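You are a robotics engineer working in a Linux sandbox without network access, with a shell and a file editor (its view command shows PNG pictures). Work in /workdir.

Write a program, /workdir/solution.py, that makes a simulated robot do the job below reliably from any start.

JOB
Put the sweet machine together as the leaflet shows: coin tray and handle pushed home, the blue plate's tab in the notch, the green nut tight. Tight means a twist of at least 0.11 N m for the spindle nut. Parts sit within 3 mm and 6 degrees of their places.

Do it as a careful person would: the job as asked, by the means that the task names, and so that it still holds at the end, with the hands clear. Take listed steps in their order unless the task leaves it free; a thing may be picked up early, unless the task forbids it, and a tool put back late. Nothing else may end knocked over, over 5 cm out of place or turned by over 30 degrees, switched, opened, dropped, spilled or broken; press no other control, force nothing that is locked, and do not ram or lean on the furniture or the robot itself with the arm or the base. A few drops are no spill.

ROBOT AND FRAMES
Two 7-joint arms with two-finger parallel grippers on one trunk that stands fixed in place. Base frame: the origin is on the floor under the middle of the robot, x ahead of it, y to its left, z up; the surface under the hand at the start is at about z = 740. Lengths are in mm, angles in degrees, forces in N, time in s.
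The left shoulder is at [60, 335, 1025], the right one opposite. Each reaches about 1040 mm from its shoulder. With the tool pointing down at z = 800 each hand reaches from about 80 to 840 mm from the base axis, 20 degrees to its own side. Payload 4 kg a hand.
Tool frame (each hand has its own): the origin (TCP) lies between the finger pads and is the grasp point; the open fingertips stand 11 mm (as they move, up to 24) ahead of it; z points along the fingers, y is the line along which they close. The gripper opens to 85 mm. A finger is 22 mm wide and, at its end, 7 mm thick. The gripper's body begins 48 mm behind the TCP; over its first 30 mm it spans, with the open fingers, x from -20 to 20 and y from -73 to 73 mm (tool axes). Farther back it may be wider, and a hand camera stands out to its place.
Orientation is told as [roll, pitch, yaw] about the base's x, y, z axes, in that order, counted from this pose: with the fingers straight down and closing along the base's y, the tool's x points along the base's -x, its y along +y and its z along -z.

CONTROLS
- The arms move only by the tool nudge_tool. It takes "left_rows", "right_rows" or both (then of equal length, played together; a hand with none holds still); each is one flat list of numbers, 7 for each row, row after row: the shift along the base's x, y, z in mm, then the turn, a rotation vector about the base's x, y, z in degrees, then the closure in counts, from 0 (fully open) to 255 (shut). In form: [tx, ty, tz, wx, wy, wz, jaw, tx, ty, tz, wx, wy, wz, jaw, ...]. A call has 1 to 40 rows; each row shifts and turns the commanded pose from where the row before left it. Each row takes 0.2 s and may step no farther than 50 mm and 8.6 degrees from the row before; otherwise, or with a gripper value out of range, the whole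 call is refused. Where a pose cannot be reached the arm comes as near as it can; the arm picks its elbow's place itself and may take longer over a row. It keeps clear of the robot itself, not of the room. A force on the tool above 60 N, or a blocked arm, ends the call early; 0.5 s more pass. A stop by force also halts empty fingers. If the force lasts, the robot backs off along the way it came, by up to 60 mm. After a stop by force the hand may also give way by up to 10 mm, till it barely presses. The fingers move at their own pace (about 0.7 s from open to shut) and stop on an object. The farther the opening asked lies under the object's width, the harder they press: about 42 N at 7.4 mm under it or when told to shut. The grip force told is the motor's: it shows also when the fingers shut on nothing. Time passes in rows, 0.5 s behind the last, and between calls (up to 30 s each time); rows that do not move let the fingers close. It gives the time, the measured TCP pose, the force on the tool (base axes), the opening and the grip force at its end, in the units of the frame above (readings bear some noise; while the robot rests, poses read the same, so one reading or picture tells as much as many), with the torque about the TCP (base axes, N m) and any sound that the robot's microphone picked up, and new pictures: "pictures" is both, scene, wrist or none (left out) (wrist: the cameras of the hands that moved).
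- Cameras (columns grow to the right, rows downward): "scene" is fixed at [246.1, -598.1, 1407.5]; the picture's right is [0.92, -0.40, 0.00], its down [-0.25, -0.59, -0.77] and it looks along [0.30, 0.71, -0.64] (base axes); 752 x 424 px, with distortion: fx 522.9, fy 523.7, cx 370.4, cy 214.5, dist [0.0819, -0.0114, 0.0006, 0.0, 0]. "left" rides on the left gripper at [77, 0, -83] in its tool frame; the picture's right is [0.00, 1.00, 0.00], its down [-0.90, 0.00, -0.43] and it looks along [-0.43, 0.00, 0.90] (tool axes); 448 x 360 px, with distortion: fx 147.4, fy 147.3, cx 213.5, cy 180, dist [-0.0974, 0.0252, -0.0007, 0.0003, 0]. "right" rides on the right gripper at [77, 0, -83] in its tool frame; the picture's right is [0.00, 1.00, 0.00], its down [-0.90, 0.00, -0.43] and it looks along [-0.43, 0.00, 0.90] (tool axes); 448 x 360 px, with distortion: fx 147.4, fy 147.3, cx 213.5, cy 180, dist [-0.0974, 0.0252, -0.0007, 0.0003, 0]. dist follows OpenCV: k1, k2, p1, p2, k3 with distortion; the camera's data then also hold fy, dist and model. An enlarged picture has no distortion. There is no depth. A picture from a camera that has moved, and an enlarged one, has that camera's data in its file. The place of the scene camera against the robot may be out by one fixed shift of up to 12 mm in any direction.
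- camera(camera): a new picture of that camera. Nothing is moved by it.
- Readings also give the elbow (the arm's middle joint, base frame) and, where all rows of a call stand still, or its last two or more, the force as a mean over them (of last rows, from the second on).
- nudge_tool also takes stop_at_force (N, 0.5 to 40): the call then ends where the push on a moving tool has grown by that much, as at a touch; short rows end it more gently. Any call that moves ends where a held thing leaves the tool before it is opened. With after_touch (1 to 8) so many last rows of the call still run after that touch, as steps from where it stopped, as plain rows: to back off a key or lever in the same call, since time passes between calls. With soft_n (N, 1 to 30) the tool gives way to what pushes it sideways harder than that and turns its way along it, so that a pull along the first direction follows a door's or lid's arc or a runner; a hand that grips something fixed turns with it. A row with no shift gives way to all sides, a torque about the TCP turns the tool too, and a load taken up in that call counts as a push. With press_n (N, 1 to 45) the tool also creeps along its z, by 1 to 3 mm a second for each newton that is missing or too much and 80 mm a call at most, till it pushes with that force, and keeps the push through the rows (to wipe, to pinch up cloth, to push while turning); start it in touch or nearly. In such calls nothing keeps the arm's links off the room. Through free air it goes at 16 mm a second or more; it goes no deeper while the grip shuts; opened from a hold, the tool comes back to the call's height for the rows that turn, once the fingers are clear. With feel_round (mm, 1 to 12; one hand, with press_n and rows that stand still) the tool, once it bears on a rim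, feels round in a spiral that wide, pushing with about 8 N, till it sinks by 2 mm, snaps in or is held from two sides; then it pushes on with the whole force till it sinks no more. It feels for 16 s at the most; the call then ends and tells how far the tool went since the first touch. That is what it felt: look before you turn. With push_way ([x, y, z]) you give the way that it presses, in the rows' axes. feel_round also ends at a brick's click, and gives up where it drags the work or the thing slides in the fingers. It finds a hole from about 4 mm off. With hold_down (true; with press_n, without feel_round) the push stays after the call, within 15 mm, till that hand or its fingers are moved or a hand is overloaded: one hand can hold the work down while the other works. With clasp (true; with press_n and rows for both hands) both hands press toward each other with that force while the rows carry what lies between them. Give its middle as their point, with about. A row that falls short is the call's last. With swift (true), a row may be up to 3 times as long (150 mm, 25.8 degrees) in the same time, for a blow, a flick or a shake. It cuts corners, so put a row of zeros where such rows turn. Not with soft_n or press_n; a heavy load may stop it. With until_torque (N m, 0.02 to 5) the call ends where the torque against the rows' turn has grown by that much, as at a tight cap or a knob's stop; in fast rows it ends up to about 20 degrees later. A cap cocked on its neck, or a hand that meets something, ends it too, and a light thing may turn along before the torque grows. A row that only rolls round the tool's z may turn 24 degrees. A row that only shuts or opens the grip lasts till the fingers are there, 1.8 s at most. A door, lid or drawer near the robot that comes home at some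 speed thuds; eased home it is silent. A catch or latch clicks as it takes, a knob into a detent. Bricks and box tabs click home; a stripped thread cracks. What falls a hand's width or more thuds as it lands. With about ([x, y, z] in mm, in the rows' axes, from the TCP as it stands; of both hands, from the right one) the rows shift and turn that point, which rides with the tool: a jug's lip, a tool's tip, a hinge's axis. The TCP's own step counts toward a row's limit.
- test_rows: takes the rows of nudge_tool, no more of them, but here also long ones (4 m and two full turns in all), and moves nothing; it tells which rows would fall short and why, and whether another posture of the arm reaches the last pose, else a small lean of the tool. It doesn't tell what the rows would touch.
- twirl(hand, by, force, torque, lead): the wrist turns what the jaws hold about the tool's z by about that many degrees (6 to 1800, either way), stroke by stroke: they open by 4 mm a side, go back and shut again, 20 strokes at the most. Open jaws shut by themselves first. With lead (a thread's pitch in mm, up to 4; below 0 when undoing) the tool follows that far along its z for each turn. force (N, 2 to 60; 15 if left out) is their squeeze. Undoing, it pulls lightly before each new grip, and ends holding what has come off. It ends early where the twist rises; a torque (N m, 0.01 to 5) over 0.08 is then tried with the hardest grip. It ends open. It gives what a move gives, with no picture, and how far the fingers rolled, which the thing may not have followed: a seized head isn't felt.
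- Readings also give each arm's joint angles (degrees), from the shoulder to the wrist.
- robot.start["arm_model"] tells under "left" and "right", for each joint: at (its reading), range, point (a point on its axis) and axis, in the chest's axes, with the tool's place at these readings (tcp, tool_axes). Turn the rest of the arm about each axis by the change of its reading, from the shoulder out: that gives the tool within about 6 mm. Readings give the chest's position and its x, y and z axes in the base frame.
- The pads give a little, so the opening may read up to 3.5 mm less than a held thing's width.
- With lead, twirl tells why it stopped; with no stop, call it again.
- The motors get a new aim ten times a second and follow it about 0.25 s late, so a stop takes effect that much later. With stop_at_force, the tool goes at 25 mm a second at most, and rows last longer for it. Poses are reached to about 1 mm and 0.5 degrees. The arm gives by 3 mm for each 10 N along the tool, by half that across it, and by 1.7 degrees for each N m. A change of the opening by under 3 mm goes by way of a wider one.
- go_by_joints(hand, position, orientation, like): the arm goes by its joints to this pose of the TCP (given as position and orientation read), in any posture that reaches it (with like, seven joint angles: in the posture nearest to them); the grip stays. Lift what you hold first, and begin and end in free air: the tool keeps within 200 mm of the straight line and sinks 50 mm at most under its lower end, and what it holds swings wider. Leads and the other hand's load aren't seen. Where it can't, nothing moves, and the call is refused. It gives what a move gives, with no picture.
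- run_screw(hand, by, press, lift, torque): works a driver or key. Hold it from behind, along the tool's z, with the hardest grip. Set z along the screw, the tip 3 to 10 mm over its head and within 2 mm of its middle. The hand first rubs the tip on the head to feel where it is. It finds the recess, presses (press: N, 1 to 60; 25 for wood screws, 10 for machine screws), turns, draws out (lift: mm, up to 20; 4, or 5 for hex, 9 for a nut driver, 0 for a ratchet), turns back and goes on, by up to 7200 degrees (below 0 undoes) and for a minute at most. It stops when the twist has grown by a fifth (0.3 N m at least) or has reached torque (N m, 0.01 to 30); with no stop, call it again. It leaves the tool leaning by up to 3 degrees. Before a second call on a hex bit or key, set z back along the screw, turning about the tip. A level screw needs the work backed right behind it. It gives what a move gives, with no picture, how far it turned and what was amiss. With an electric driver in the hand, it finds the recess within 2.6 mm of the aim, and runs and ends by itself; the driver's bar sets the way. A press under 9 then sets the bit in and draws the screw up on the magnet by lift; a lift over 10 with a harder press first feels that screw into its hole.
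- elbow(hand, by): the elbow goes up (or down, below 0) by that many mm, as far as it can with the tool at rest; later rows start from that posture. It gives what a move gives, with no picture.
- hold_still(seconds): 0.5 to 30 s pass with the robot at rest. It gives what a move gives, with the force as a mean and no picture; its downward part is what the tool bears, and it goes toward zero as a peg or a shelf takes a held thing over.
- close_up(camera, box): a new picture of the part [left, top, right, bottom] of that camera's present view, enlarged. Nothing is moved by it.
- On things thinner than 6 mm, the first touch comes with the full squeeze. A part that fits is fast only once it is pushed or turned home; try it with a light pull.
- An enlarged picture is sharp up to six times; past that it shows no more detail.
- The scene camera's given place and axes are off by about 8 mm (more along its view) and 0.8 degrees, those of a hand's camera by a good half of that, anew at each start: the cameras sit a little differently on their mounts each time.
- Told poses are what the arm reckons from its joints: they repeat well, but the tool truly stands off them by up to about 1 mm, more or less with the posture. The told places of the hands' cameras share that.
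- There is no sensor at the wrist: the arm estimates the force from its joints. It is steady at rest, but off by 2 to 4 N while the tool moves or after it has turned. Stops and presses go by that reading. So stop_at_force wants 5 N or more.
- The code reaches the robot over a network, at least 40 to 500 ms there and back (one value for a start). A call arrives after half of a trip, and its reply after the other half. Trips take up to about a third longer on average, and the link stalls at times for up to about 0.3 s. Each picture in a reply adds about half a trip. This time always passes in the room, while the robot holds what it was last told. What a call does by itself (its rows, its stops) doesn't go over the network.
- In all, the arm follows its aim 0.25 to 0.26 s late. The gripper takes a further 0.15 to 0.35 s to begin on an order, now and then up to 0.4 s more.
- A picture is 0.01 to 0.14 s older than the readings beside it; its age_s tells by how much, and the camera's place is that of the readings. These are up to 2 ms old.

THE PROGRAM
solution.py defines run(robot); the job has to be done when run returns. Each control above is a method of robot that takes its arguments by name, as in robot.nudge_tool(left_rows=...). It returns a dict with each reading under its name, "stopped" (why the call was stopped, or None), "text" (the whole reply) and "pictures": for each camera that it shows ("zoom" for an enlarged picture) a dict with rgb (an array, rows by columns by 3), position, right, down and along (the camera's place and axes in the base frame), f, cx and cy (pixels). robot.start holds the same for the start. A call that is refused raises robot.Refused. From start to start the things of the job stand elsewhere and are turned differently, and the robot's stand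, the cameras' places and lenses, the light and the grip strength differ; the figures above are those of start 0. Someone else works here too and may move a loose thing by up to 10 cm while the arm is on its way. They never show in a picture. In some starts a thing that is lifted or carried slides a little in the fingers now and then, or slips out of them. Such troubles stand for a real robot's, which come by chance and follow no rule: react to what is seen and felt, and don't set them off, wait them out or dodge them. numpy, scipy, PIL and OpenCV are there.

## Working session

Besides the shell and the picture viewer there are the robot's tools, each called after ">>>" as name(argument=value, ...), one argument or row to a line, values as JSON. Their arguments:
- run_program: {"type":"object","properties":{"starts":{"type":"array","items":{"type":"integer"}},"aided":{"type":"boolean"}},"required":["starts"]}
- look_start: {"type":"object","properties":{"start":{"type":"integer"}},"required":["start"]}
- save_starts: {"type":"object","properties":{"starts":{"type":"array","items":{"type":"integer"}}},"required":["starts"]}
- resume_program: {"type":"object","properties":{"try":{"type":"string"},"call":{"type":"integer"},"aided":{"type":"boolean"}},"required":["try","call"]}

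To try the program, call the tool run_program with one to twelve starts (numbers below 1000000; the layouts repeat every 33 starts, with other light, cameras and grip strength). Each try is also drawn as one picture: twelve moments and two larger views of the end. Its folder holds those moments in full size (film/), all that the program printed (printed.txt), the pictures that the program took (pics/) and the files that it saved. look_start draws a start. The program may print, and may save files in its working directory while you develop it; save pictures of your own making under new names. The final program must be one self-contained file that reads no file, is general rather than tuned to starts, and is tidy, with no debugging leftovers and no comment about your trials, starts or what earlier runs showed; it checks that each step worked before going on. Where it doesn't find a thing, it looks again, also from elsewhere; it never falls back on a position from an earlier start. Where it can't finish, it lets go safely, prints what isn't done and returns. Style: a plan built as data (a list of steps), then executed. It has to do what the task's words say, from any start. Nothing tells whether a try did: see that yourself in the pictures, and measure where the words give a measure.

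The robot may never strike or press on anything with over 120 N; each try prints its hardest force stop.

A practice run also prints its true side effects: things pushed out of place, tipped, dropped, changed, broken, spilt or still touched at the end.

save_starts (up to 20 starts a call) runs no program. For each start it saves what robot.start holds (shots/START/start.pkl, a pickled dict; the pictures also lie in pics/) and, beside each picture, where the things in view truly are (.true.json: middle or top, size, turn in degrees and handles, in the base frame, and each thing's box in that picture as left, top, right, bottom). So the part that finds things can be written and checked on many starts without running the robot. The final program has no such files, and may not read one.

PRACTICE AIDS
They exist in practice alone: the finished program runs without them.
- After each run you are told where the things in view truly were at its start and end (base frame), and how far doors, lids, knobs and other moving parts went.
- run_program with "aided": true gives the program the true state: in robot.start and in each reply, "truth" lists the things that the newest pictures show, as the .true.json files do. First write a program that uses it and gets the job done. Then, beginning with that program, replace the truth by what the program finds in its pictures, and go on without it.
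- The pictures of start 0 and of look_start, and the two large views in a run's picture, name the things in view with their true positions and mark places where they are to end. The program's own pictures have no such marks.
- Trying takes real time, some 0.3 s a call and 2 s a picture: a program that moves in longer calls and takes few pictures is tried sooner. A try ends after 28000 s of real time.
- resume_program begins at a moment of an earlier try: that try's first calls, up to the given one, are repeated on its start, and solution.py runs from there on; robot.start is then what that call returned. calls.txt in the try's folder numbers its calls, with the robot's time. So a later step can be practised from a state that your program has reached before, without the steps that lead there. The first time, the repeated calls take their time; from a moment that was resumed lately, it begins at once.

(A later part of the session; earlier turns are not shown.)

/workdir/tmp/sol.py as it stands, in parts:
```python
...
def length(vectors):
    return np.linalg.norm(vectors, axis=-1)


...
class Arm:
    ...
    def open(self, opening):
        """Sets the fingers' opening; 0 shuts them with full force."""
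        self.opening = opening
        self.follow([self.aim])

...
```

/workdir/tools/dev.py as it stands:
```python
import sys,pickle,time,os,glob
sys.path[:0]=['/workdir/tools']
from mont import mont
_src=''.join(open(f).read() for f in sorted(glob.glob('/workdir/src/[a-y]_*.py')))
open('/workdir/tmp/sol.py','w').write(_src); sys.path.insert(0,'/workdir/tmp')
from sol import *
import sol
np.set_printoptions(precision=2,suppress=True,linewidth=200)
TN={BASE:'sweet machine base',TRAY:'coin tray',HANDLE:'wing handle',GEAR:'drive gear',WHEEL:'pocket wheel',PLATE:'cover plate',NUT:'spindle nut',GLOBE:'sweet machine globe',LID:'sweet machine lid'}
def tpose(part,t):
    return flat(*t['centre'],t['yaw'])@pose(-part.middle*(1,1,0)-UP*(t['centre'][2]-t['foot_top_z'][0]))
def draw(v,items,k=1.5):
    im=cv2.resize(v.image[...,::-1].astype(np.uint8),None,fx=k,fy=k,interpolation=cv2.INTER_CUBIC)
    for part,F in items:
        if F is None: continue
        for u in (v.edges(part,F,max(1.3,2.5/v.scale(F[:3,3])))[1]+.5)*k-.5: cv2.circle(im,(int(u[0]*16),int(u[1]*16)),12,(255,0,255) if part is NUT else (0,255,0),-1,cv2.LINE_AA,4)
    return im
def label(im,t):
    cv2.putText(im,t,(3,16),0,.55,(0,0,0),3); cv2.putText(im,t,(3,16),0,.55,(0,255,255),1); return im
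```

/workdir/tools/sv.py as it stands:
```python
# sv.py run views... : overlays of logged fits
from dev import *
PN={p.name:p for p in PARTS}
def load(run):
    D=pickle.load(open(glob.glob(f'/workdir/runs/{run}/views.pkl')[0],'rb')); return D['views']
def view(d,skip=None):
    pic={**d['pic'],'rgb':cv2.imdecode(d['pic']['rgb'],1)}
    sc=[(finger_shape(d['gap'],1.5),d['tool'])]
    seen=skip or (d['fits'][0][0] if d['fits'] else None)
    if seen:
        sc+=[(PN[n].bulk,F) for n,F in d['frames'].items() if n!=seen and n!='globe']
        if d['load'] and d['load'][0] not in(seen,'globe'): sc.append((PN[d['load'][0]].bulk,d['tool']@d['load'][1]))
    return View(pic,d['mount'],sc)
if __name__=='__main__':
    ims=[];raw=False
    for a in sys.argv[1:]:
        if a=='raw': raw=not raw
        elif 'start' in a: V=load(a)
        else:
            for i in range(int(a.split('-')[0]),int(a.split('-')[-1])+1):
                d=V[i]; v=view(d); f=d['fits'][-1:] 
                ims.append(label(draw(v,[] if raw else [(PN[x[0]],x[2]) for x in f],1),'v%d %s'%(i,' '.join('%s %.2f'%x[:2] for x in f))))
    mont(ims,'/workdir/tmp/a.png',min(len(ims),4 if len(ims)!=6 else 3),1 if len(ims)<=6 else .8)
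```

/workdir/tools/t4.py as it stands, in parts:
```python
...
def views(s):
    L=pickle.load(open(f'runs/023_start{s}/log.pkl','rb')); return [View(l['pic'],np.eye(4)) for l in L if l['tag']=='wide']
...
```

```bash
cd /workdir/tools && cat > moved.py <<'EOF'
# things that moved without having been held
from sv import *
for r in sorted(sum([glob.glob(f'/workdir/runs/{a}*/views.pkl') for a in sys.argv[1:]],[])):
    V=pickle.load(open(r,'rb'))['views']; last={}; held=set()
    for i,d in enumerate(V):
        if d['load']: held.add(d['load'][0])
        for k,t in d['truth'].items():
            if k in last and length(np.array(t['centre'])-last[k]['centre'])>4 and not any(h in k for h in held):
                print(r.split('/')[3],'v%d t%.0f'%(i,d['t']),k,last[k]['centre'],last[k]['yaw'],'->',t['centre'],t['yaw'],t['tilt'],'tool',np.round(V[i-1]['tool'][:3,3]),np.round(d['tool'][:3,3]))
            last[k]=t
EOF
python3 moved.py 024 025 026 028
```

```text
024_start0 v8 t24 square post [540.0, 280.0, 841.0] -90.0 -> [620.0, 280.0, 841.0] -90.0 0 tool [ 489. -121. 1069.] [ 491.  181. 1072.]
024_start0 v8 t24 peg hook [467.0, 583.0, 769.0] -90.0 -> [467.0, 517.0, 769.0] -90.0 1 tool [ 489. -121. 1069.] [ 491.  181. 1072.]
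024_start0 v12 t30 square post [620.0, 280.0, 841.0] -90.0 -> [540.0, 280.0, 841.0] -90.0 0 tool [ 491.  181. 1072.] [ 601.  151. 1052.]
024_start0 v12 t30 brass thumb nut [400.0, 310.0, 748.0] 90.0 -> [435.0, 250.0, 748.0] 90.0 0 tool [ 491.  181. 1072.] [ 601.  151. 1052.]
024_start0 v17 t38 square post [540.0, 280.0, 841.0] -90.0 -> [620.0, 280.0, 841.0] -90.0 0 tool [ 601.  151. 1052.] [ 365.  196. 1002.]
024_start0 v17 t38 brass thumb nut [435.0, 250.0, 748.0] 90.0 -> [400.0, 310.0, 748.0] 90.0 0 tool [ 601.  151. 1052.] [ 365.  196. 1002.]
024_start0 v17 t38 peg hook [467.0, 517.0, 769.0] -90.0 -> [467.0, 451.0, 769.0] -90.0 1 tool [ 601.  151. 1052.] [ 365.  196. 1002.]
024_start0 v17 t38 bottle cap [494.0, -440.0, 749.0] 90.0 -> [482.0, -380.0, 749.0] 90.0 0 tool [ 601.  151. 1052.] [ 365.  196. 1002.]
024_start0 v19 t44 peg hook [467.0, 451.0, 769.0] -90.0 -> [467.0, 517.0, 769.0] -90.0 1 tool [528. 176. 962.] [525. 167. 850.]
024_start0 v20 t48 peg hook [467.0, 517.0, 769.0] -90.0 -> [467.0, 451.0, 769.0] -90.0 1 tool [525. 167. 850.] [494. 138. 842.]
024_start0 v23 t60 square post [620.0, 280.0, 841.0] -90.0 -> [540.0, 280.0, 841.0] -90.0 0 tool [488.  86. 963.] [ 352. -249.  996.]
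024_start0 v23 t60 peg hook [467.0, 451.0, 769.0] -90.0 -> [467.0, 517.0, 769.0] -90.0 1 tool [488.  86. 963.] [ 352. -249.  996.]
024_start0 v23 t60 bottle cap [482.0, -380.0, 749.0] 90.0 -> [494.0, -440.0, 749.0] 90.0 0 tool [488.  86. 963.] [ 352. -249.  996.]
024_start0 v24 t64 peg hook [467.0, 517.0, 769.0] -90.0 -> [467.0, 451.0, 769.0] -90.0 1 tool [ 352. -249.  996.] [ 490. -157.  956.]
024_start0 v25 t66 bottle cap [494.0, -440.0, 749.0] 90.0 -> [482.0, -500.0, 749.0] 90.0 0 tool [ 490. -157.  956.] [ 493. -166.  828.]
024_start0 v29 t80 peg hook [467.0, 451.0, 769.0] -90.0 -> [467.0, 583.0, 769.0] -90.0 2 tool [ 518. -252.  955.] [ 490. -120. 1068.]
024_start0 v37 t92 square post [540.0, 280.0, 841.0] -90.0 -> [620.0, 280.0, 841.0] -90.0 0 tool [ 490. -120. 1068.] [ 492.  180. 1072.]
024_start0 v37 t92 peg hook [467.0, 583.0, 769.0] -90.0 -> [467.0, 517.0, 769.0] -90.0 1 tool [ 490. -120. 1068.] [ 492.  180. 1072.]
024_start0 v37 t92 bottle cap [482.0, -500.0, 749.0] 90.0 -> [494.0, -440.0, 749.0] 90.0 0 tool [ 490. -120. 1068.] [ 492.  180. 1072.]
024_start0 v42 t98 square post [620.0, 280.0, 841.0] -90.0 -> [540.0, 280.0, 841.0] -90.0 0 tool [ 492.  180. 1072.] [ 602.  152. 1052.]
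024_start0 v42 t98 brass thumb nut [400.0, 310.0, 748.0] 90.0 -> [435.0, 250.0, 748.0] 90.0 0 tool [ 492.  180. 1072.] [ 602.  152. 1052.]
024_start0 v46 t106 square post [540.0, 280.0, 841.0] -90.0 -> [620.0, 280.0, 841.0] -90.0 0 tool [ 602.  152. 1052.] [ 402.  331. 1052.]
024_start0 v48 t114 brass thumb nut [435.0, 250.0, 748.0] 90.0 -> [400.0, 310.0, 748.0] 90.0 0 tool [ 402.  331. 1052.] [450.  28. 822.]
024_start0 v51 t138 square post [620.0, 280.0, 841.0] -90.0 -> [540.0, 280.0, 841.0] -90.0 0 tool [370.  33. 822.] [357. -53. 823.]
024_start0 v51 t138 bottle cap [494.0, -440.0, 749.0] 90.0 -> [482.0, -500.0, 749.0] 90.0 0 tool [370.  33. 822.] [357. -53. 823.]
024_start0 v52 t150 square post [540.0, 280.0, 841.0] -90.0 -> [620.0, 280.0, 841.0] -90.0 0 tool [357. -53. 823.] [406.   8. 845.]
024_start0 v52 t150 bottle cap [482.0, -500.0, 749.0] 90.0 -> [494.0, -440.0, 749.0] 90.0 0 tool [357. -53. 823.] [406.   8. 845.]
024_start0 v58 t218 sweet machine base [608.0, -18.0, 813.0] -98.0 -> [623.0, -22.0, 813.0] -98.0 0 tool [518.  -8. 773.] [541. -10. 830.]
024_start0 v59 t226 square post [620.0, 280.0, 841.0] -90.0 -> [540.0, 280.0, 841.0] -90.0 0 tool [541. -10. 830.] [ 490. -120. 1067.]
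024_start0 v59 t226 peg hook [467.0, 517.0, 769.0] -90.0 -> [467.0, 583.0, 769.0] -90.0 2 tool [541. -10. 830.] [ 490. -120. 1067.]
024_start0 v65 t238 square post [540.0, 280.0, 841.0] -90.0 -> [620.0, 280.0, 841.0] -90.0 0 tool [ 490. -120. 1067.] [ 490.  180. 1070.]
024_start0 v65 t238 peg hook [467.0, 583.0, 769.0] -90.0 -> [467.0, 517.0, 769.0] -90.0 1 tool [ 490. -120. 1067.] [ 490.  180. 1070.]
024_start0 v70 t250 square post [620.0, 280.0, 841.0] -90.0 -> [540.0, 280.0, 841.0] -90.0 0 tool [ 490.  180. 1070.] [ 489. -120. 1067.]
024_start0 v70 t250 peg hook [467.0, 517.0, 769.0] -90.0 -> [467.0, 583.0, 769.0] -90.0 2 tool [ 490.  180. 1070.] [ 489. -120. 1067.]
024_start0 v76 t262 square post [540.0, 280.0, 841.0] -90.0 -> [620.0, 280.0, 841.0] -90.0 0 tool [ 489. -120. 1067.] [ 490.  180. 1070.]
024_start0 v76 t262 peg hook [467.0, 583.0, 769.0] -90.0 -> [467.0, 517.0, 769.0] -90.0 1 tool [ 489. -120. 1067.] [ 490.  180. 1070.]
024_start0 v80 t273 square post [620.0, 280.0, 841.0] -90.0 -> [540.0, 280.0, 841.0] -90.0 0 tool [ 490.  180. 1070.] [ 490. -120. 1067.]
024_start0 v80 t273 peg hook [467.0, 517.0, 769.0] -90.0 -> [467.0, 583.0, 769.0] -90.0 2 tool [ 490.  180. 1070.] [ 490. -120. 1067.]
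024_start0 v86 t284 square post [540.0, 280.0, 841.0] -90.0 -> [620.0, 280.0, 841.0] -90.0 0 tool [ 490. -120. 1067.] [ 490.  180. 1070.]
024_start0 v86 t284 peg hook [467.0, 583.0, 769.0] -90.0 -> [467.0, 517.0, 769.0] -90.0 1 tool [ 490. -120. 1067.] [ 490.  180. 1070.]
024_start9 v9 t26 square post [540.0, 380.0, 841.0] -90.0 -> [620.0, 380.0, 841.0] -90.0 0 tool [ 491. -120. 1071.] [ 489.  179. 1069.]
024_start9 v9 t26 peg hook [467.0, 617.0, 769.0] -90.0 -> [467.0, 551.0, 769.0] -90.0 1 tool [ 491. -120. 1071.] [ 489.  179. 1069.]
024_start9 v9 t26 bottle cap [482.0, -280.0, 749.0] 90.0 -> [494.0, -340.0, 749.0] 90.0 0 tool [ 491. -120. 1071.] [ 489.  179. 1069.]
024_start9 v15 t34 square post [620.0, 380.0, 841.0] -90.0 -> [540.0, 380.0, 841.0] -90.0 0 tool [ 489.  179. 1069.] [ 599.  149. 1050.]
024_start9 v16 t41 square post [540.0, 380.0, 841.0] -90.0 -> [620.0, 380.0, 841.0] -90.0 0 tool [ 599.  149. 1050.] [ 399.  328. 1050.]
024_start9 v16 t41 brass thumb nut [435.0, 350.0, 748.0] 90.0 -> [400.0, 410.0, 748.0] 90.0 0 tool [ 599.  149. 1050.] [ 399.  328. 1050.]
024_start9 v16 t41 bottle cap [494.0, -340.0, 749.0] 90.0 -> [482.0, -400.0, 749.0] 90.0 0 tool [ 599.  149. 1050.] [ 399.  328. 1050.]
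024_start9 v18 t51 square post [620.0, 380.0, 841.0] -90.0 -> [540.0, 380.0, 841.0] -90.0 0 tool [ 399.  328. 1050.] [ 601. -130. 1051.]
024_start9 v18 t51 bottle cap [482.0, -400.0, 749.0] 90.0 -> [494.0, -340.0, 749.0] 90.0 0 tool [ 399.  328. 1050.] [ 601. -130. 1051.]
024_start9 v21 t60 bottle cap [494.0, -340.0, 749.0] 90.0 -> [482.0, -400.0, 749.0] 90.0 0 tool [ 601. -130. 1051.] [ 400. -290. 1051.]
024_start9 v24 t67 square post [540.0, 380.0, 841.0] -90.0 -> [620.0, 380.0, 841.0] -90.0 0 tool [ 400. -290. 1051.] [ 371.   19. 1021.]
024_start9 v24 t67 brass thumb nut [400.0, 410.0, 748.0] 90.0 -> [435.0, 350.0, 748.0] 90.0 0 tool [ 400. -290. 1051.] [ 371.   19. 1021.]
024_start9 v24 t67 peg hook [467.0, 551.0, 769.0] -90.0 -> [467.0, 617.0, 769.0] -90.0 1 tool [ 400. -290. 1051.] [ 371.   19. 1021.]
024_start9 v27 t74 square post [620.0, 380.0, 841.0] -90.0 -> [540.0, 380.0, 841.0] -90.0 0 tool [ 371.   19. 1021.] [ 491. -121. 1071.]
024_start9 v27 t74 bottle cap [482.0, -400.0, 749.0] 90.0 -> [482.0, -280.0, 749.0] 90.0 0 tool [ 371.   19. 1021.] [ 491. -121. 1071.]
024_start9 v34 t86 square post [540.0, 380.0, 841.0] -90.0 -> [620.0, 380.0, 841.0] -90.0 0 tool [ 491. -121. 1071.] [ 489.  178. 1070.]
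024_start9 v34 t86 peg hook [467.0, 617.0, 769.0] -90.0 -> [467.0, 551.0, 769.0] -90.0 1 tool [ 491. -121. 1071.] [ 489.  178. 1070.]
024_start9 v34 t86 bottle cap [482.0, -280.0, 749.0] 90.0 -> [494.0, -340.0, 749.0] 90.0 0 tool [ 491. -121. 1071.] [ 489.  178. 1070.]
024_start9 v40 t94 square post [620.0, 380.0, 841.0] -90.0 -> [540.0, 380.0, 841.0] -90.0 0 tool [ 489.  178. 1070.] [ 599.  149. 1050.]
024_start9 v42 t102 square post [540.0, 380.0, 841.0] -90.0 -> [620.0, 380.0, 841.0] -90.0 0 tool [ 599.  149. 1050.] [ 399.  328. 1050.]
024_start9 v42 t102 brass thumb nut [435.0, 350.0, 748.0] 90.0 -> [400.0, 410.0, 748.0] 90.0 0 tool [ 599.  149. 1050.] [ 399.  328. 1050.]
024_start9 v42 t102 bottle cap [494.0, -340.0, 749.0] 90.0 -> [482.0, -400.0, 749.0] 90.0 0 tool [ 599.  149. 1050.] [ 399.  328. 1050.]
024_start9 v44 t113 square post [620.0, 380.0, 841.0] -90.0 -> [540.0, 380.0, 841.0] -90.0 0 tool [ 399.  328. 1050.] [ 601. -130. 1051.]
024_start9 v44 t113 bottle cap [482.0, -400.0, 749.0] 90.0 -> [494.0, -340.0, 749.0] 90.0 0 tool [ 399.  328. 1050.] [ 601. -130. 1051.]
024_start9 v47 t124 bottle cap [494.0, -340.0, 749.0] 90.0 -> [482.0, -400.0, 749.0] 90.0 0 tool [ 601. -130. 1051.] [ 401. -290. 1051.]
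024_start9 v50 t132 square post [540.0, 380.0, 841.0] -90.0 -> [620.0, 380.0, 841.0] -90.0 0 tool [ 401. -290. 1051.] [ 371.   19. 1021.]
024_start9 v50 t132 brass thumb nut [400.0, 410.0, 748.0] 90.0 -> [435.0, 350.0, 748.0] 90.0 0 tool [ 401. -290. 1051.] [ 371.   19. 1021.]
024_start9 v50 t132 peg hook [467.0, 551.0, 769.0] -90.0 -> [467.0, 617.0, 769.0] -90.0 1 tool [ 401. -290. 1051.] [ 371.   19. 1021.]
024_start9 v53 t140 square post [620.0, 380.0, 841.0] -90.0 -> [540.0, 380.0, 841.0] -90.0 0 tool [ 371.   19. 1021.] [ 491. -120. 1072.]
024_start9 v53 t140 bottle cap [482.0, -400.0, 749.0] 90.0 -> [482.0, -280.0, 749.0] 90.0 0 tool [ 371.   19. 1021.] [ 491. -120. 1072.]
024_start9 v60 t155 square post [540.0, 380.0, 841.0] -90.0 -> [620.0, 380.0, 841.0] -90.0 0 tool [ 491. -120. 1072.] [ 489.  178. 1070.]
024_start9 v60 t155 peg hook [467.0, 617.0, 769.0] -90.0 -> [467.0, 551.0, 769.0] -90.0 1 tool [ 491. -120. 1072.] [ 489.  178. 1070.]
024_start9 v60 t155 bottle cap [482.0, -280.0, 749.0] 90.0 -> [494.0, -340.0, 749.0] 90.0 0 tool [ 491. -120. 1072.] [ 489.  178. 1070.]
024_start9 v67 t164 square post [620.0, 380.0, 841.0] -90.0 -> [540.0, 380.0, 841.0] -90.0 0 tool [ 489.  178. 1070.] [ 600.  149. 1050.]
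024_start9 v68 t170 square post [540.0, 380.0, 841.0] -90.0 -> [620.0, 380.0, 841.0] -90.0 0 tool [ 600.  149. 1050.] [ 400.  328. 1050.]
024_start9 v68 t170 brass thumb nut [435.0, 350.0, 748.0] 90.0 -> [400.0, 410.0, 748.0] 90.0 0 tool [ 600.  149. 1050.] [ 400.  328. 1050.]
024_start9 v68 t170 bottle cap [494.0, -340.0, 749.0] 90.0 -> [482.0, -400.0, 749.0] 90.0 0 tool [ 600.  149. 1050.] [ 400.  328. 1050.]
024_start9 v70 t180 square post [620.0, 380.0, 841.0] -90.0 -> [540.0, 380.0, 841.0] -90.0 0 tool [ 400.  328. 1050.] [ 601. -130. 1052.]
024_start9 v70 t180 bottle cap [482.0, -400.0, 749.0] 90.0 -> [494.0, -340.0, 749.0] 90.0 0 tool [ 400.  328. 1050.] [ 601. -130. 1052.]
024_start9 v73 t189 bottle cap [494.0, -340.0, 749.0] 90.0 -> [482.0, -400.0, 749.0] 90.0 0 tool [ 601. -130. 1052.] [ 401. -291. 1052.]
024_start9 v76 t197 square post [540.0, 380.0, 841.0] -90.0 -> [620.0, 380.0, 841.0] -90.0 0 tool [ 401. -291. 1052.] [ 371.   19. 1022.]
024_start9 v76 t197 brass thumb nut [400.0, 410.0, 748.0] 90.0 -> [435.0, 350.0, 748.0] 90.0 0 tool [ 401. -291. 1052.] [ 371.   19. 1022.]
024_start9 v76 t197 peg hook [467.0, 551.0, 769.0] -90.0 -> [467.0, 617.0, 769.0] -90.0 1 tool [ 401. -291. 1052.] [ 371.   19. 1022.]
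024_start9 v79 t204 square post [620.0, 380.0, 841.0] -90.0 -> [540.0, 380.0, 841.0] -90.0 0 tool [ 371.   19. 1022.] [ 492. -121. 1072.]
024_start9 v79 t204 bottle cap [482.0, -400.0, 749.0] 90.0 -> [482.0, -280.0, 749.0] 90.0 0 tool [ 371.   19. 1022.] [ 492. -121. 1072.]
024_start9 v88 t218 square post [540.0, 380.0, 841.0] -90.0 -> [620.0, 380.0, 841.0] -90.0 0 tool [ 492. -121. 1072.] [ 490.  178. 1070.]
024_start9 v88 t218 peg hook [467.0, 617.0, 769.0] -90.0 -> [467.0, 551.0, 769.0] -90.0 1 tool [ 492. -121. 1072.] [ 490.  178. 1070.]
024_start9 v88 t218 bottle cap [482.0, -280.0, 749.0] 90.0 -> [494.0, -340.0, 749.0] 90.0 0 tool [ 492. -121. 1072.] [ 490.  178. 1070.]
024_start9 v95 t226 square post [620.0, 380.0, 841.0] -90.0 -> [540.0, 380.0, 841.0] -90.0 0 tool [ 490.  178. 1070.] [ 600.  148. 1050.]
024_start9 v96 t234 square post [540.0, 380.0, 841.0] -90.0 -> [620.0, 380.0, 841.0] -90.0 0 tool [ 600.  148. 1050.] [ 400.  328. 1050.]
024_start9 v96 t234 brass thumb nut [435.0, 350.0, 748.0] 90.0 -> [400.0, 410.0, 748.0] 90.0 0 tool [ 600.  148. 1050.] [ 400.  328. 1050.]
024_start9 v96 t234 bottle cap [494.0, -340.0, 749.0] 90.0 -> [482.0, -400.0, 749.0] 90.0 0 tool [ 600.  148. 1050.] [ 400.  328. 1050.]
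024_start9 v98 t243 square post [620.0, 380.0, 841.0] -90.0 -> [540.0, 380.0, 841.0] -90.0 0 tool [ 400.  328. 1050.] [ 491. -121. 1072.]
024_start9 v98 t243 brass thumb nut [400.0, 410.0, 748.0] 90.0 -> [435.0, 350.0, 748.0] 90.0 0 tool [ 400.  328. 1050.] [ 491. -121. 1072.]
024_start9 v98 t243 bottle cap [482.0, -400.0, 749.0] 90.0 -> [482.0, -280.0, 749.0] 90.0 0 tool [ 400.  328. 1050.] [ 491. -121. 1072.]
024_start9 v107 t257 square post [540.0, 380.0, 841.0] -90.0 -> [620.0, 380.0, 841.0] -90.0 0 tool [ 491. -121. 1072.] [ 490.  178. 1070.]
024_start9 v107 t257 bottle cap [482.0, -280.0, 749.0] 90.0 -> [494.0, -340.0, 749.0] 90.0 0 tool [ 491. -121. 1072.] [ 490.  178. 1070.]
024_start9 v113 t265 square post [620.0, 380.0, 841.0] -90.0 -> [540.0, 380.0, 841.0] -90.0 0 tool [ 490.  178. 1070.] [ 600.  148. 1050.]
024_start9 v114 t272 square post [540.0, 380.0, 841.0] -90.0 -> [620.0, 380.0, 841.0] -90.0 0 tool [ 600.  148. 1050.] [ 400.  328. 1051.]
024_start9 v114 t272 brass thumb nut [435.0, 350.0, 748.0] 90.0 -> [400.0, 410.0, 748.0] 90.0 0 tool [ 600.  148. 1050.] [ 400.  328. 1051.]
024_start9 v114 t272 bottle cap [494.0, -340.0, 749.0] 90.0 -> [482.0, -400.0, 749.0] 90.0 0 tool [ 600.  148. 1050.] [ 400.  328. 1051.]
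024_start9 v116 t278 bottle cap [482.0, -400.0, 749.0] 90.0 -> [494.0, -460.0, 749.0] 90.0 0 tool [ 400.  328. 1051.] [ 337.  277. 1000.]
024_start9 v117 t282 bottle cap [494.0, -460.0, 749.0] 90.0 -> [482.0, -400.0, 749.0] 90.0 0 tool [ 337.  277. 1000.] [500. 295. 961.]
024_start9 v118 t284 peg hook [467.0, 551.0, 769.0] -90.0 -> [467.0, 617.0, 769.0] -90.0 1 tool [500. 295. 961.] [500. 285. 909.]
024_start9 v119 t288 peg hook [467.0, 617.0, 769.0] -90.0 -> [467.0, 551.0, 769.0] -90.0 1 tool [500. 285. 909.] [476. 249. 841.]
024_start9 v121 t295 bottle cap [482.0, -400.0, 749.0] 90.0 -> [494.0, -460.0, 749.0] 90.0 0 tool [484. 207. 832.] [481. 197. 961.]
024_start9 v122 t302 square post [620.0, 380.0, 841.0] -90.0 -> [540.0, 380.0, 841.0] -90.0 0 tool [481. 197. 961.] [ 356. -178.  998.]
024_start9 v122 t302 bottle cap [494.0, -460.0, 749.0] 90.0 -> [482.0, -400.0, 749.0] 90.0 0 tool [481. 197. 961.] [ 356. -178.  998.]
024_start9 v123 t307 bottle cap [482.0, -400.0, 749.0] 90.0 -> [494.0, -340.0, 749.0] 90.0 0 tool [ 356. -178.  998.] [472. -60. 959.]
024_start9 v125 t313 bottle cap [494.0, -340.0, 749.0] 90.0 -> [482.0, -400.0, 749.0] 90.0 0 tool [477. -68. 831.] [ 482. -111.  839.]
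024_start9 v128 t325 brass thumb nut [400.0, 410.0, 748.0] 90.0 -> [435.0, 350.0, 748.0] 90.0 0 tool [ 520. -148.  960.] [ 492. -122. 1072.]
< truncated lines 112-571 >
....0] -90.0 0 tool [ 506. -173.  823.] [599.  86. 845.]
028_start4 v42 t166 brass thumb nut [535.0, 300.0, 748.0] 90.0 -> [500.0, 360.0, 748.0] 90.0 0 tool [ 506. -173.  823.] [599.  86. 845.]
028_start4 v44 t172 square post [720.0, 330.0, 841.0] -90.0 -> [640.0, 330.0, 841.0] -90.0 0 tool [599.  86. 845.] [ 492. -120. 1070.]
028_start4 v44 t172 brass thumb nut [500.0, 360.0, 748.0] 90.0 -> [535.0, 300.0, 748.0] 90.0 0 tool [599.  86. 845.] [ 492. -120. 1070.]
028_start4 v44 t172 bottle cap [582.0, -450.0, 749.0] 90.0 -> [582.0, -330.0, 749.0] 90.0 0 tool [599.  86. 845.] [ 492. -120. 1070.]
028_start4 v44 t172 peg hook [567.0, 567.0, 769.0] -90.0 -> [567.0, 501.0, 769.0] -90.0 1 tool [599.  86. 845.] [ 492. -120. 1070.]
028_start4 v52 t189 square post [640.0, 330.0, 841.0] -90.0 -> [720.0, 330.0, 841.0] -90.0 0 tool [ 492. -120. 1070.] [ 491.  180. 1070.]
028_start4 v52 t189 brass thumb nut [535.0, 300.0, 748.0] 90.0 -> [500.0, 360.0, 748.0] 90.0 0 tool [ 492. -120. 1070.] [ 491.  180. 1070.]
028_start4 v52 t189 bottle cap [582.0, -330.0, 749.0] 90.0 -> [594.0, -390.0, 749.0] 90.0 0 tool [ 492. -120. 1070.] [ 491.  180. 1070.]
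028_start4 v55 t203 square post [720.0, 330.0, 841.0] -90.0 -> [640.0, 330.0, 841.0] -90.0 0 tool [ 491.  180. 1070.] [ 507. -176.  823.]
028_start4 v55 t203 brass thumb nut [500.0, 360.0, 748.0] 90.0 -> [535.0, 300.0, 748.0] 90.0 0 tool [ 491.  180. 1070.] [ 507. -176.  823.]
028_start4 v55 t203 bottle cap [594.0, -390.0, 749.0] 90.0 -> [582.0, -450.0, 749.0] 90.0 0 tool [ 491.  180. 1070.] [ 507. -176.  823.]
028_start4 v56 t228 square post [640.0, 330.0, 841.0] -90.0 -> [720.0, 330.0, 841.0] -90.0 0 tool [ 507. -176.  823.] [560. 105. 846.]
028_start4 v56 t228 brass thumb nut [535.0, 300.0, 748.0] 90.0 -> [500.0, 360.0, 748.0] 90.0 0 tool [ 507. -176.  823.] [560. 105. 846.]
028_start4 v56 t228 bottle cap [582.0, -450.0, 749.0] 90.0 -> [582.0, -330.0, 749.0] 90.0 0 tool [ 507. -176.  823.] [560. 105. 846.]
028_start4 v56 t228 peg hook [567.0, 501.0, 769.0] -90.0 -> [567.0, 567.0, 769.0] -90.0 1 tool [ 507. -176.  823.] [560. 105. 846.]
028_start4 v58 t235 peg hook [567.0, 567.0, 769.0] -90.0 -> [567.0, 501.0, 769.0] -90.0 1 tool [560. 105. 846.] [596.  90. 779.]
028_start4 v61 t266 square post [720.0, 330.0, 841.0] -90.0 -> [640.0, 330.0, 841.0] -90.0 0 tool [599.  88. 844.] [592. -12. 819.]
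028_start4 v61 t266 brass thumb nut [500.0, 360.0, 748.0] 90.0 -> [535.0, 300.0, 748.0] 90.0 0 tool [599.  88. 844.] [592. -12. 819.]
028_start4 v61 t266 peg hook [567.0, 501.0, 769.0] -90.0 -> [567.0, 567.0, 769.0] -90.0 1 tool [599.  88. 844.] [592. -12. 819.]
028_start4 v62 t279 square post [640.0, 330.0, 841.0] -90.0 -> [720.0, 330.0, 841.0] -90.0 0 tool [592. -12. 819.] [644.  70. 879.]
028_start4 v62 t279 brass thumb nut [535.0, 300.0, 748.0] 90.0 -> [500.0, 360.0, 748.0] 90.0 0 tool [592. -12. 819.] [644.  70. 879.]
028_start4 v67 t304 square post [720.0, 330.0, 841.0] -90.0 -> [640.0, 330.0, 841.0] -90.0 0 tool [598.  86. 846.] [726.  69. 902.]
028_start4 v67 t304 brass thumb nut [500.0, 360.0, 748.0] 90.0 -> [535.0, 300.0, 748.0] 90.0 0 tool [598.  86. 846.] [726.  69. 902.]
028_start4 v68 t320 sweet machine base [747.0, 25.0, 813.0] -113.0 -> [665.0, 44.0, 813.0] -119.0 0 tool [726.  69. 902.] [647.  88. 903.]
028_start4 v68 t320 square post [640.0, 330.0, 841.0] -90.0 -> [720.0, 330.0, 841.0] -90.0 0 tool [726.  69. 902.] [647.  88. 903.]
028_start4 v68 t320 brass thumb nut [535.0, 300.0, 748.0] 90.0 -> [500.0, 360.0, 748.0] 90.0 0 tool [726.  69. 902.] [647.  88. 903.]
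028_start4 v72 t344 brass thumb nut [500.0, 360.0, 748.0] 90.0 -> [535.0, 300.0, 748.0] 90.0 0 tool [652.  70. 943.] [672.  38. 921.]
028_start4 v75 t366 brass thumb nut [535.0, 300.0, 748.0] 90.0 -> [500.0, 360.0, 748.0] 90.0 0 tool [673.  40. 903.] [587. 193. 830.]
028_start4 v78 t383 brass thumb nut [500.0, 360.0, 748.0] 90.0 -> [535.0, 300.0, 748.0] 90.0 0 tool [622.  67. 945.] [673.  40. 923.]
028_start4 v81 t402 bottle cap [582.0, -330.0, 749.0] 90.0 -> [582.0, -450.0, 749.0] 90.0 0 tool [672.  40. 924.] [ 580. -186.  824.]
028_start4 v89 t457 brass thumb nut [535.0, 300.0, 748.0] 90.0 -> [500.0, 360.0, 748.0] 90.0 0 tool [592. -87. 823.] [638.  43. 938.]
028_start4 v91 t462 brass thumb nut [500.0, 360.0, 748.0] 90.0 -> [535.0, 300.0, 748.0] 90.0 0 tool [638.  43. 938.] [664.  41. 919.]
028_start4 v99 t508 square post [720.0, 330.0, 841.0] -90.0 -> [640.0, 330.0, 841.0] -90.0 0 tool [672.  41. 961.] [ 489. -120. 1069.]
028_start4 v99 t508 bottle cap [582.0, -450.0, 749.0] 90.0 -> [582.0, -330.0, 749.0] 90.0 0 tool [672.  41. 961.] [ 489. -120. 1069.]
028_start4 v99 t508 peg hook [567.0, 567.0, 769.0] -90.0 -> [567.0, 501.0, 769.0] -90.0 1 tool [672.  41. 961.] [ 489. -120. 1069.]
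028_start4 v102 t520 square post [640.0, 330.0, 841.0] -90.0 -> [720.0, 330.0, 841.0] -90.0 0 tool [ 489. -120. 1069.] [ 491.  179. 1070.]
028_start4 v102 t520 brass thumb nut [535.0, 300.0, 748.0] 90.0 -> [500.0, 360.0, 748.0] 90.0 0 tool [ 489. -120. 1069.] [ 491.  179. 1070.]
028_start4 v102 t520 bottle cap [582.0, -330.0, 749.0] 90.0 -> [594.0, -390.0, 749.0] 90.0 0 tool [ 489. -120. 1069.] [ 491.  179. 1070.]
028_start4 v105 t528 brass thumb nut [500.0, 360.0, 748.0] 90.0 -> [535.0, 300.0, 748.0] 90.0 0 tool [ 491.  179. 1070.] [673.  37. 936.]
028_start4 v111 t727 brass thumb nut [535.0, 300.0, 748.0] 90.0 -> [500.0, 360.0, 748.0] 90.0 0 tool [672.  39. 953.] [675. 214. 895.]
028_start4 v112 t740 brass thumb nut [500.0, 360.0, 748.0] 90.0 -> [535.0, 300.0, 748.0] 90.0 0 tool [675. 214. 895.] [ 615.   38. 1026.]
028_start4 v112 t740 bottle cap [594.0, -390.0, 749.0] 90.0 -> [582.0, -450.0, 749.0] 90.0 0 tool [675. 214. 895.] [ 615.   38. 1026.]
028_start4 v114 t746 brass thumb nut [535.0, 300.0, 748.0] 90.0 -> [500.0, 360.0, 748.0] 90.0 0 tool [ 615.   38. 1026.] [616.  36. 961.]
028_start4 v115 t758 brass thumb nut [500.0, 360.0, 748.0] 90.0 -> [535.0, 300.0, 748.0] 90.0 0 tool [616.  36. 961.] [ 615.   36. 1000.]
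028_start4 v116 t769 square post [720.0, 330.0, 841.0] -90.0 -> [640.0, 330.0, 841.0] -90.0 0 tool [ 615.   36. 1000.] [ 714. -139.  845.]
028_start4 v116 t769 bottle cap [582.0, -450.0, 749.0] 90.0 -> [594.0, -390.0, 749.0] 90.0 0 tool [ 615.   36. 1000.] [ 714. -139.  845.]
028_start4 v116 t769 peg hook [567.0, 501.0, 769.0] -90.0 -> [567.0, 567.0, 769.0] -90.0 1 tool [ 615.   36. 1000.] [ 714. -139.  845.]
028_start4 v117 t782 square post [640.0, 330.0, 841.0] -90.0 -> [720.0, 330.0, 841.0] -90.0 0 tool [ 714. -139.  845.] [ 603.   -3. 1020.]
028_start4 v120 t798 peg hook [567.0, 567.0, 769.0] -90.0 -> [567.0, 501.0, 769.0] -90.0 1 tool [665.  32. 998.] [ 663.   33. 1044.]
028_start5 v8 t32 square post [540.0, 230.0, 841.0] -90.0 -> [620.0, 230.0, 841.0] -90.0 0 tool [ 491. -120. 1071.] [ 490.  180. 1070.]
028_start5 v8 t32 peg hook [467.0, 533.0, 769.0] -90.0 -> [467.0, 401.0, 769.0] -90.0 1 tool [ 491. -120. 1071.] [ 490.  180. 1070.]
028_start5 v11 t41 bottle cap [482.0, -430.0, 749.0] 90.0 -> [494.0, -490.0, 749.0] 90.0 0 tool [ 490.  180. 1070.] [ 350.  112. 1000.]
028_start5 v12 t45 bottle cap [494.0, -490.0, 749.0] 90.0 -> [482.0, -430.0, 749.0] 90.0 0 tool [ 350.  112. 1000.] [506.  56. 961.]
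028_start5 v14 t53 bottle cap [482.0, -430.0, 749.0] 90.0 -> [494.0, -490.0, 749.0] 90.0 0 tool [500.  48. 832.] [463.  26. 841.]
028_start5 v17 t69 peg hook [467.0, 401.0, 769.0] -90.0 -> [467.0, 533.0, 769.0] -90.0 2 tool [446. -24. 961.] [ 312. -268.  996.]
028_start5 v18 t74 bottle cap [494.0, -490.0, 749.0] 90.0 -> [482.0, -430.0, 749.0] 90.0 0 tool [ 312. -268.  996.] [ 452. -180.  956.]
028_start5 v19 t77 peg hook [467.0, 533.0, 769.0] -90.0 -> [467.0, 401.0, 769.0] -90.0 1 tool [ 452. -180.  956.] [ 455. -189.  829.]
028_start5 v19 t77 bottle cap [482.0, -430.0, 749.0] 90.0 -> [494.0, -490.0, 749.0] 90.0 0 tool [ 452. -180.  956.] [ 455. -189.  829.]
028_start5 v20 t81 bottle cap [494.0, -490.0, 749.0] 90.0 -> [482.0, -550.0, 749.0] 90.0 0 tool [ 455. -189.  829.] [ 449. -232.  838.]
028_start5 v23 t94 square post [620.0, 230.0, 841.0] -90.0 -> [540.0, 230.0, 841.0] -90.0 0 tool [ 477. -277.  958.] [ 491. -119. 1069.]
028_start5 v23 t94 peg hook [467.0, 401.0, 769.0] -90.0 -> [467.0, 533.0, 769.0] -90.0 2 tool [ 477. -277.  958.] [ 491. -119. 1069.]
028_start5 v31 t112 square post [540.0, 230.0, 841.0] -90.0 -> [620.0, 230.0, 841.0] -90.0 0 tool [ 491. -119. 1069.] [ 491.  178. 1069.]
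028_start5 v31 t112 peg hook [467.0, 533.0, 769.0] -90.0 -> [467.0, 401.0, 769.0] -90.0 1 tool [ 491. -119. 1069.] [ 491.  178. 1069.]
028_start5 v31 t112 bottle cap [482.0, -550.0, 749.0] 90.0 -> [482.0, -430.0, 749.0] 90.0 0 tool [ 491. -119. 1069.] [ 491.  178. 1069.]
028_start5 v34 t129 square post [620.0, 230.0, 841.0] -90.0 -> [540.0, 230.0, 841.0] -90.0 0 tool [ 491.  178. 1069.] [580. -54. 900.]
028_start5 v34 t129 brass thumb nut [400.0, 260.0, 748.0] 90.0 -> [435.0, 200.0, 748.0] 90.0 0 tool [ 491.  178. 1069.] [580. -54. 900.]
028_start5 v34 t129 bottle cap [482.0, -430.0, 749.0] 90.0 -> [494.0, -490.0, 749.0] 90.0 0 tool [ 491.  178. 1069.] [580. -54. 900.]
028_start5 v35 t153 brass thumb nut [435.0, 200.0, 748.0] 90.0 -> [400.0, 260.0, 748.0] 90.0 0 tool [580. -54. 900.] [ 491. -121. 1070.]
028_start5 v35 t153 peg hook [467.0, 401.0, 769.0] -90.0 -> [467.0, 533.0, 769.0] -90.0 2 tool [580. -54. 900.] [ 491. -121. 1070.]
028_start5 v35 t153 bottle cap [494.0, -490.0, 749.0] 90.0 -> [482.0, -430.0, 749.0] 90.0 0 tool [580. -54. 900.] [ 491. -121. 1070.]
028_start5 v44 t173 square post [540.0, 230.0, 841.0] -90.0 -> [620.0, 230.0, 841.0] -90.0 0 tool [ 491. -121. 1070.] [ 491.  178. 1069.]
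028_start5 v44 t173 peg hook [467.0, 533.0, 769.0] -90.0 -> [467.0, 401.0, 769.0] -90.0 1 tool [ 491. -121. 1070.] [ 491.  178. 1069.]
028_start5 v50 t206 coin tray [475.0, -112.0, 753.0] -75.0 -> [486.0, -24.0, 753.0] -62.0 0 tool [487.  64. 829.] [ 422. -127.  822.]
028_start5 v50 t206 square post [620.0, 230.0, 841.0] -90.0 -> [540.0, 230.0, 841.0] -90.0 0 tool [487.  64. 829.] [ 422. -127.  822.]
028_start5 v50 t206 brass thumb nut [400.0, 260.0, 748.0] 90.0 -> [435.0, 200.0, 748.0] 90.0 0 tool [487.  64. 829.] [ 422. -127.  822.]
028_start5 v50 t206 bottle cap [482.0, -430.0, 749.0] 90.0 -> [482.0, -550.0, 749.0] 90.0 0 tool [487.  64. 829.] [ 422. -127.  822.]
028_start5 v53 t211 square post [540.0, 230.0, 841.0] -90.0 -> [620.0, 230.0, 841.0] -90.0 0 tool [ 422. -127.  822.] [436. -52. 822.]
028_start5 v53 t211 brass thumb nut [435.0, 200.0, 748.0] 90.0 -> [400.0, 260.0, 748.0] 90.0 0 tool [ 422. -127.  822.] [436. -52. 822.]
028_start5 v53 t211 bottle cap [482.0, -550.0, 749.0] 90.0 -> [494.0, -490.0, 749.0] 90.0 0 tool [ 422. -127.  822.] [436. -52. 822.]
028_start5 v56 t230 bottle cap [494.0, -490.0, 749.0] 90.0 -> [482.0, -430.0, 749.0] 90.0 0 tool [427. -44. 843.] [466. -52. 774.]
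028_start5 v59 t262 square post [620.0, 230.0, 841.0] -90.0 -> [540.0, 230.0, 841.0] -90.0 0 tool [469. -50. 844.] [379. -58. 820.]
028_start5 v59 t262 peg hook [467.0, 401.0, 769.0] -90.0 -> [467.0, 467.0, 769.0] -90.0 1 tool [469. -50. 844.] [379. -58. 820.]
028_start5 v59 t262 bottle cap [482.0, -430.0, 749.0] 90.0 -> [494.0, -490.0, 749.0] 90.0 0 tool [469. -50. 844.] [379. -58. 820.]
028_start5 v60 t276 square post [540.0, 230.0, 841.0] -90.0 -> [620.0, 230.0, 841.0] -90.0 0 tool [379. -58. 820.] [509. -58. 879.]
028_start5 v60 t276 brass thumb nut [400.0, 260.0, 748.0] 90.0 -> [435.0, 200.0, 748.0] 90.0 0 tool [379. -58. 820.] [509. -58. 879.]
028_start5 v60 t276 peg hook [467.0, 467.0, 769.0] -90.0 -> [467.0, 401.0, 769.0] -90.0 1 tool [379. -58. 820.] [509. -58. 879.]
028_start5 v63 t310 brass thumb nut [435.0, 200.0, 748.0] 90.0 -> [400.0, 260.0, 748.0] 90.0 0 tool [530. -63. 813.] [530. -61. 815.]
028_start5 v68 t383 peg hook [467.0, 401.0, 769.0] -90.0 -> [467.0, 467.0, 769.0] -90.0 1 tool [356. 134. 828.] [ 627. -119.  943.]
028_start5 v70 t390 square post [620.0, 230.0, 841.0] -90.0 -> [540.0, 230.0, 841.0] -90.0 0 tool [ 627. -119.  943.] [636. -82. 921.]
028_start5 v70 t390 peg hook [467.0, 467.0, 769.0] -90.0 -> [467.0, 401.0, 769.0] -90.0 1 tool [ 627. -119.  943.] [636. -82. 921.]
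028_start5 v73 t410 square post [540.0, 230.0, 841.0] -90.0 -> [620.0, 230.0, 841.0] -90.0 0 tool [636. -81. 902.] [486.  64. 830.]
028_start5 v74 t425 peg hook [467.0, 401.0, 769.0] -90.0 -> [467.0, 533.0, 769.0] -90.0 2 tool [486.  64. 830.] [ 623. -138.  946.]
028_start5 v76 t431 square post [620.0, 230.0, 841.0] -90.0 -> [540.0, 230.0, 841.0] -90.0 0 tool [ 623. -138.  946.] [635. -82. 923.]
028_start5 v76 t431 peg hook [467.0, 533.0, 769.0] -90.0 -> [467.0, 467.0, 769.0] -90.0 1 tool [ 623. -138.  946.] [635. -82. 923.]
028_start5 v79 t448 bottle cap [494.0, -490.0, 749.0] 90.0 -> [482.0, -550.0, 749.0] 90.0 0 tool [636. -81. 923.] [ 450. -221.  824.]
028_start5 v80 t461 square post [540.0, 230.0, 841.0] -90.0 -> [620.0, 230.0, 841.0] -90.0 0 tool [ 450. -221.  824.] [ 579. -100.  940.]
028_start5 v80 t461 peg hook [467.0, 467.0, 769.0] -90.0 -> [467.0, 401.0, 769.0] -90.0 1 tool [ 450. -221.  824.] [ 579. -100.  940.]
028_start5 v82 t467 square post [620.0, 230.0, 841.0] -90.0 -> [540.0, 230.0, 841.0] -90.0 0 tool [ 579. -100.  940.] [634. -82. 919.]
028_start5 v84 t485 peg hook [467.0, 401.0, 769.0] -90.0 -> [467.0, 467.0, 769.0] -90.0 1 tool [635. -83. 892.] [635. -83. 939.]
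028_start5 v89 t511 peg hook [467.0, 467.0, 769.0] -90.0 -> [467.0, 401.0, 769.0] -90.0 1 tool [613. -68. 937.] [636. -82. 916.]
028_start5 v90 t521 peg hook [467.0, 401.0, 769.0] -90.0 -> [467.0, 467.0, 769.0] -90.0 1 tool [636. -82. 916.] [634. -82. 960.]
028_start5 v99 t718 square post [540.0, 230.0, 841.0] -90.0 -> [620.0, 230.0, 841.0] -90.0 0 tool [601.  79. 895.] [ 578.  -71. 1026.]
028_start5 v99 t718 peg hook [467.0, 467.0, 769.0] -90.0 -> [467.0, 533.0, 769.0] -90.0 2 tool [601.  79. 895.] [ 578.  -71. 1026.]
028_start5 v101 t727 square post [620.0, 230.0, 841.0] -90.0 -> [540.0, 230.0, 841.0] -90.0 0 tool [ 578.  -71. 1026.] [580. -69. 964.]
028_start5 v101 t727 peg hook [467.0, 533.0, 769.0] -90.0 -> [467.0, 467.0, 769.0] -90.0 1 tool [ 578.  -71. 1026.] [580. -69. 964.]
028_start5 v102 t739 square post [540.0, 230.0, 841.0] -90.0 -> [620.0, 230.0, 841.0] -90.0 0 tool [580. -69. 964.] [ 579.  -69. 1003.]
028_start5 v102 t739 peg hook [467.0, 467.0, 769.0] -90.0 -> [467.0, 533.0, 769.0] -90.0 2 tool [580. -69. 964.] [ 579.  -69. 1003.]
028_start5 v103 t746 bottle cap [482.0, -550.0, 749.0] 90.0 -> [494.0, -490.0, 749.0] 90.0 0 tool [ 579.  -69. 1003.] [ 620. -237.  846.]
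028_start5 v106 t766 square post [620.0, 230.0, 841.0] -90.0 -> [540.0, 230.0, 841.0] -90.0 0 tool [ 558.  -68. 1024.] [ 627.  -80. 1003.]
028_start5 v107 t779 square post [540.0, 230.0, 841.0] -90.0 -> [620.0, 230.0, 841.0] -90.0 0 tool [ 627.  -80. 1003.] [ 627.  -79. 1045.]
```

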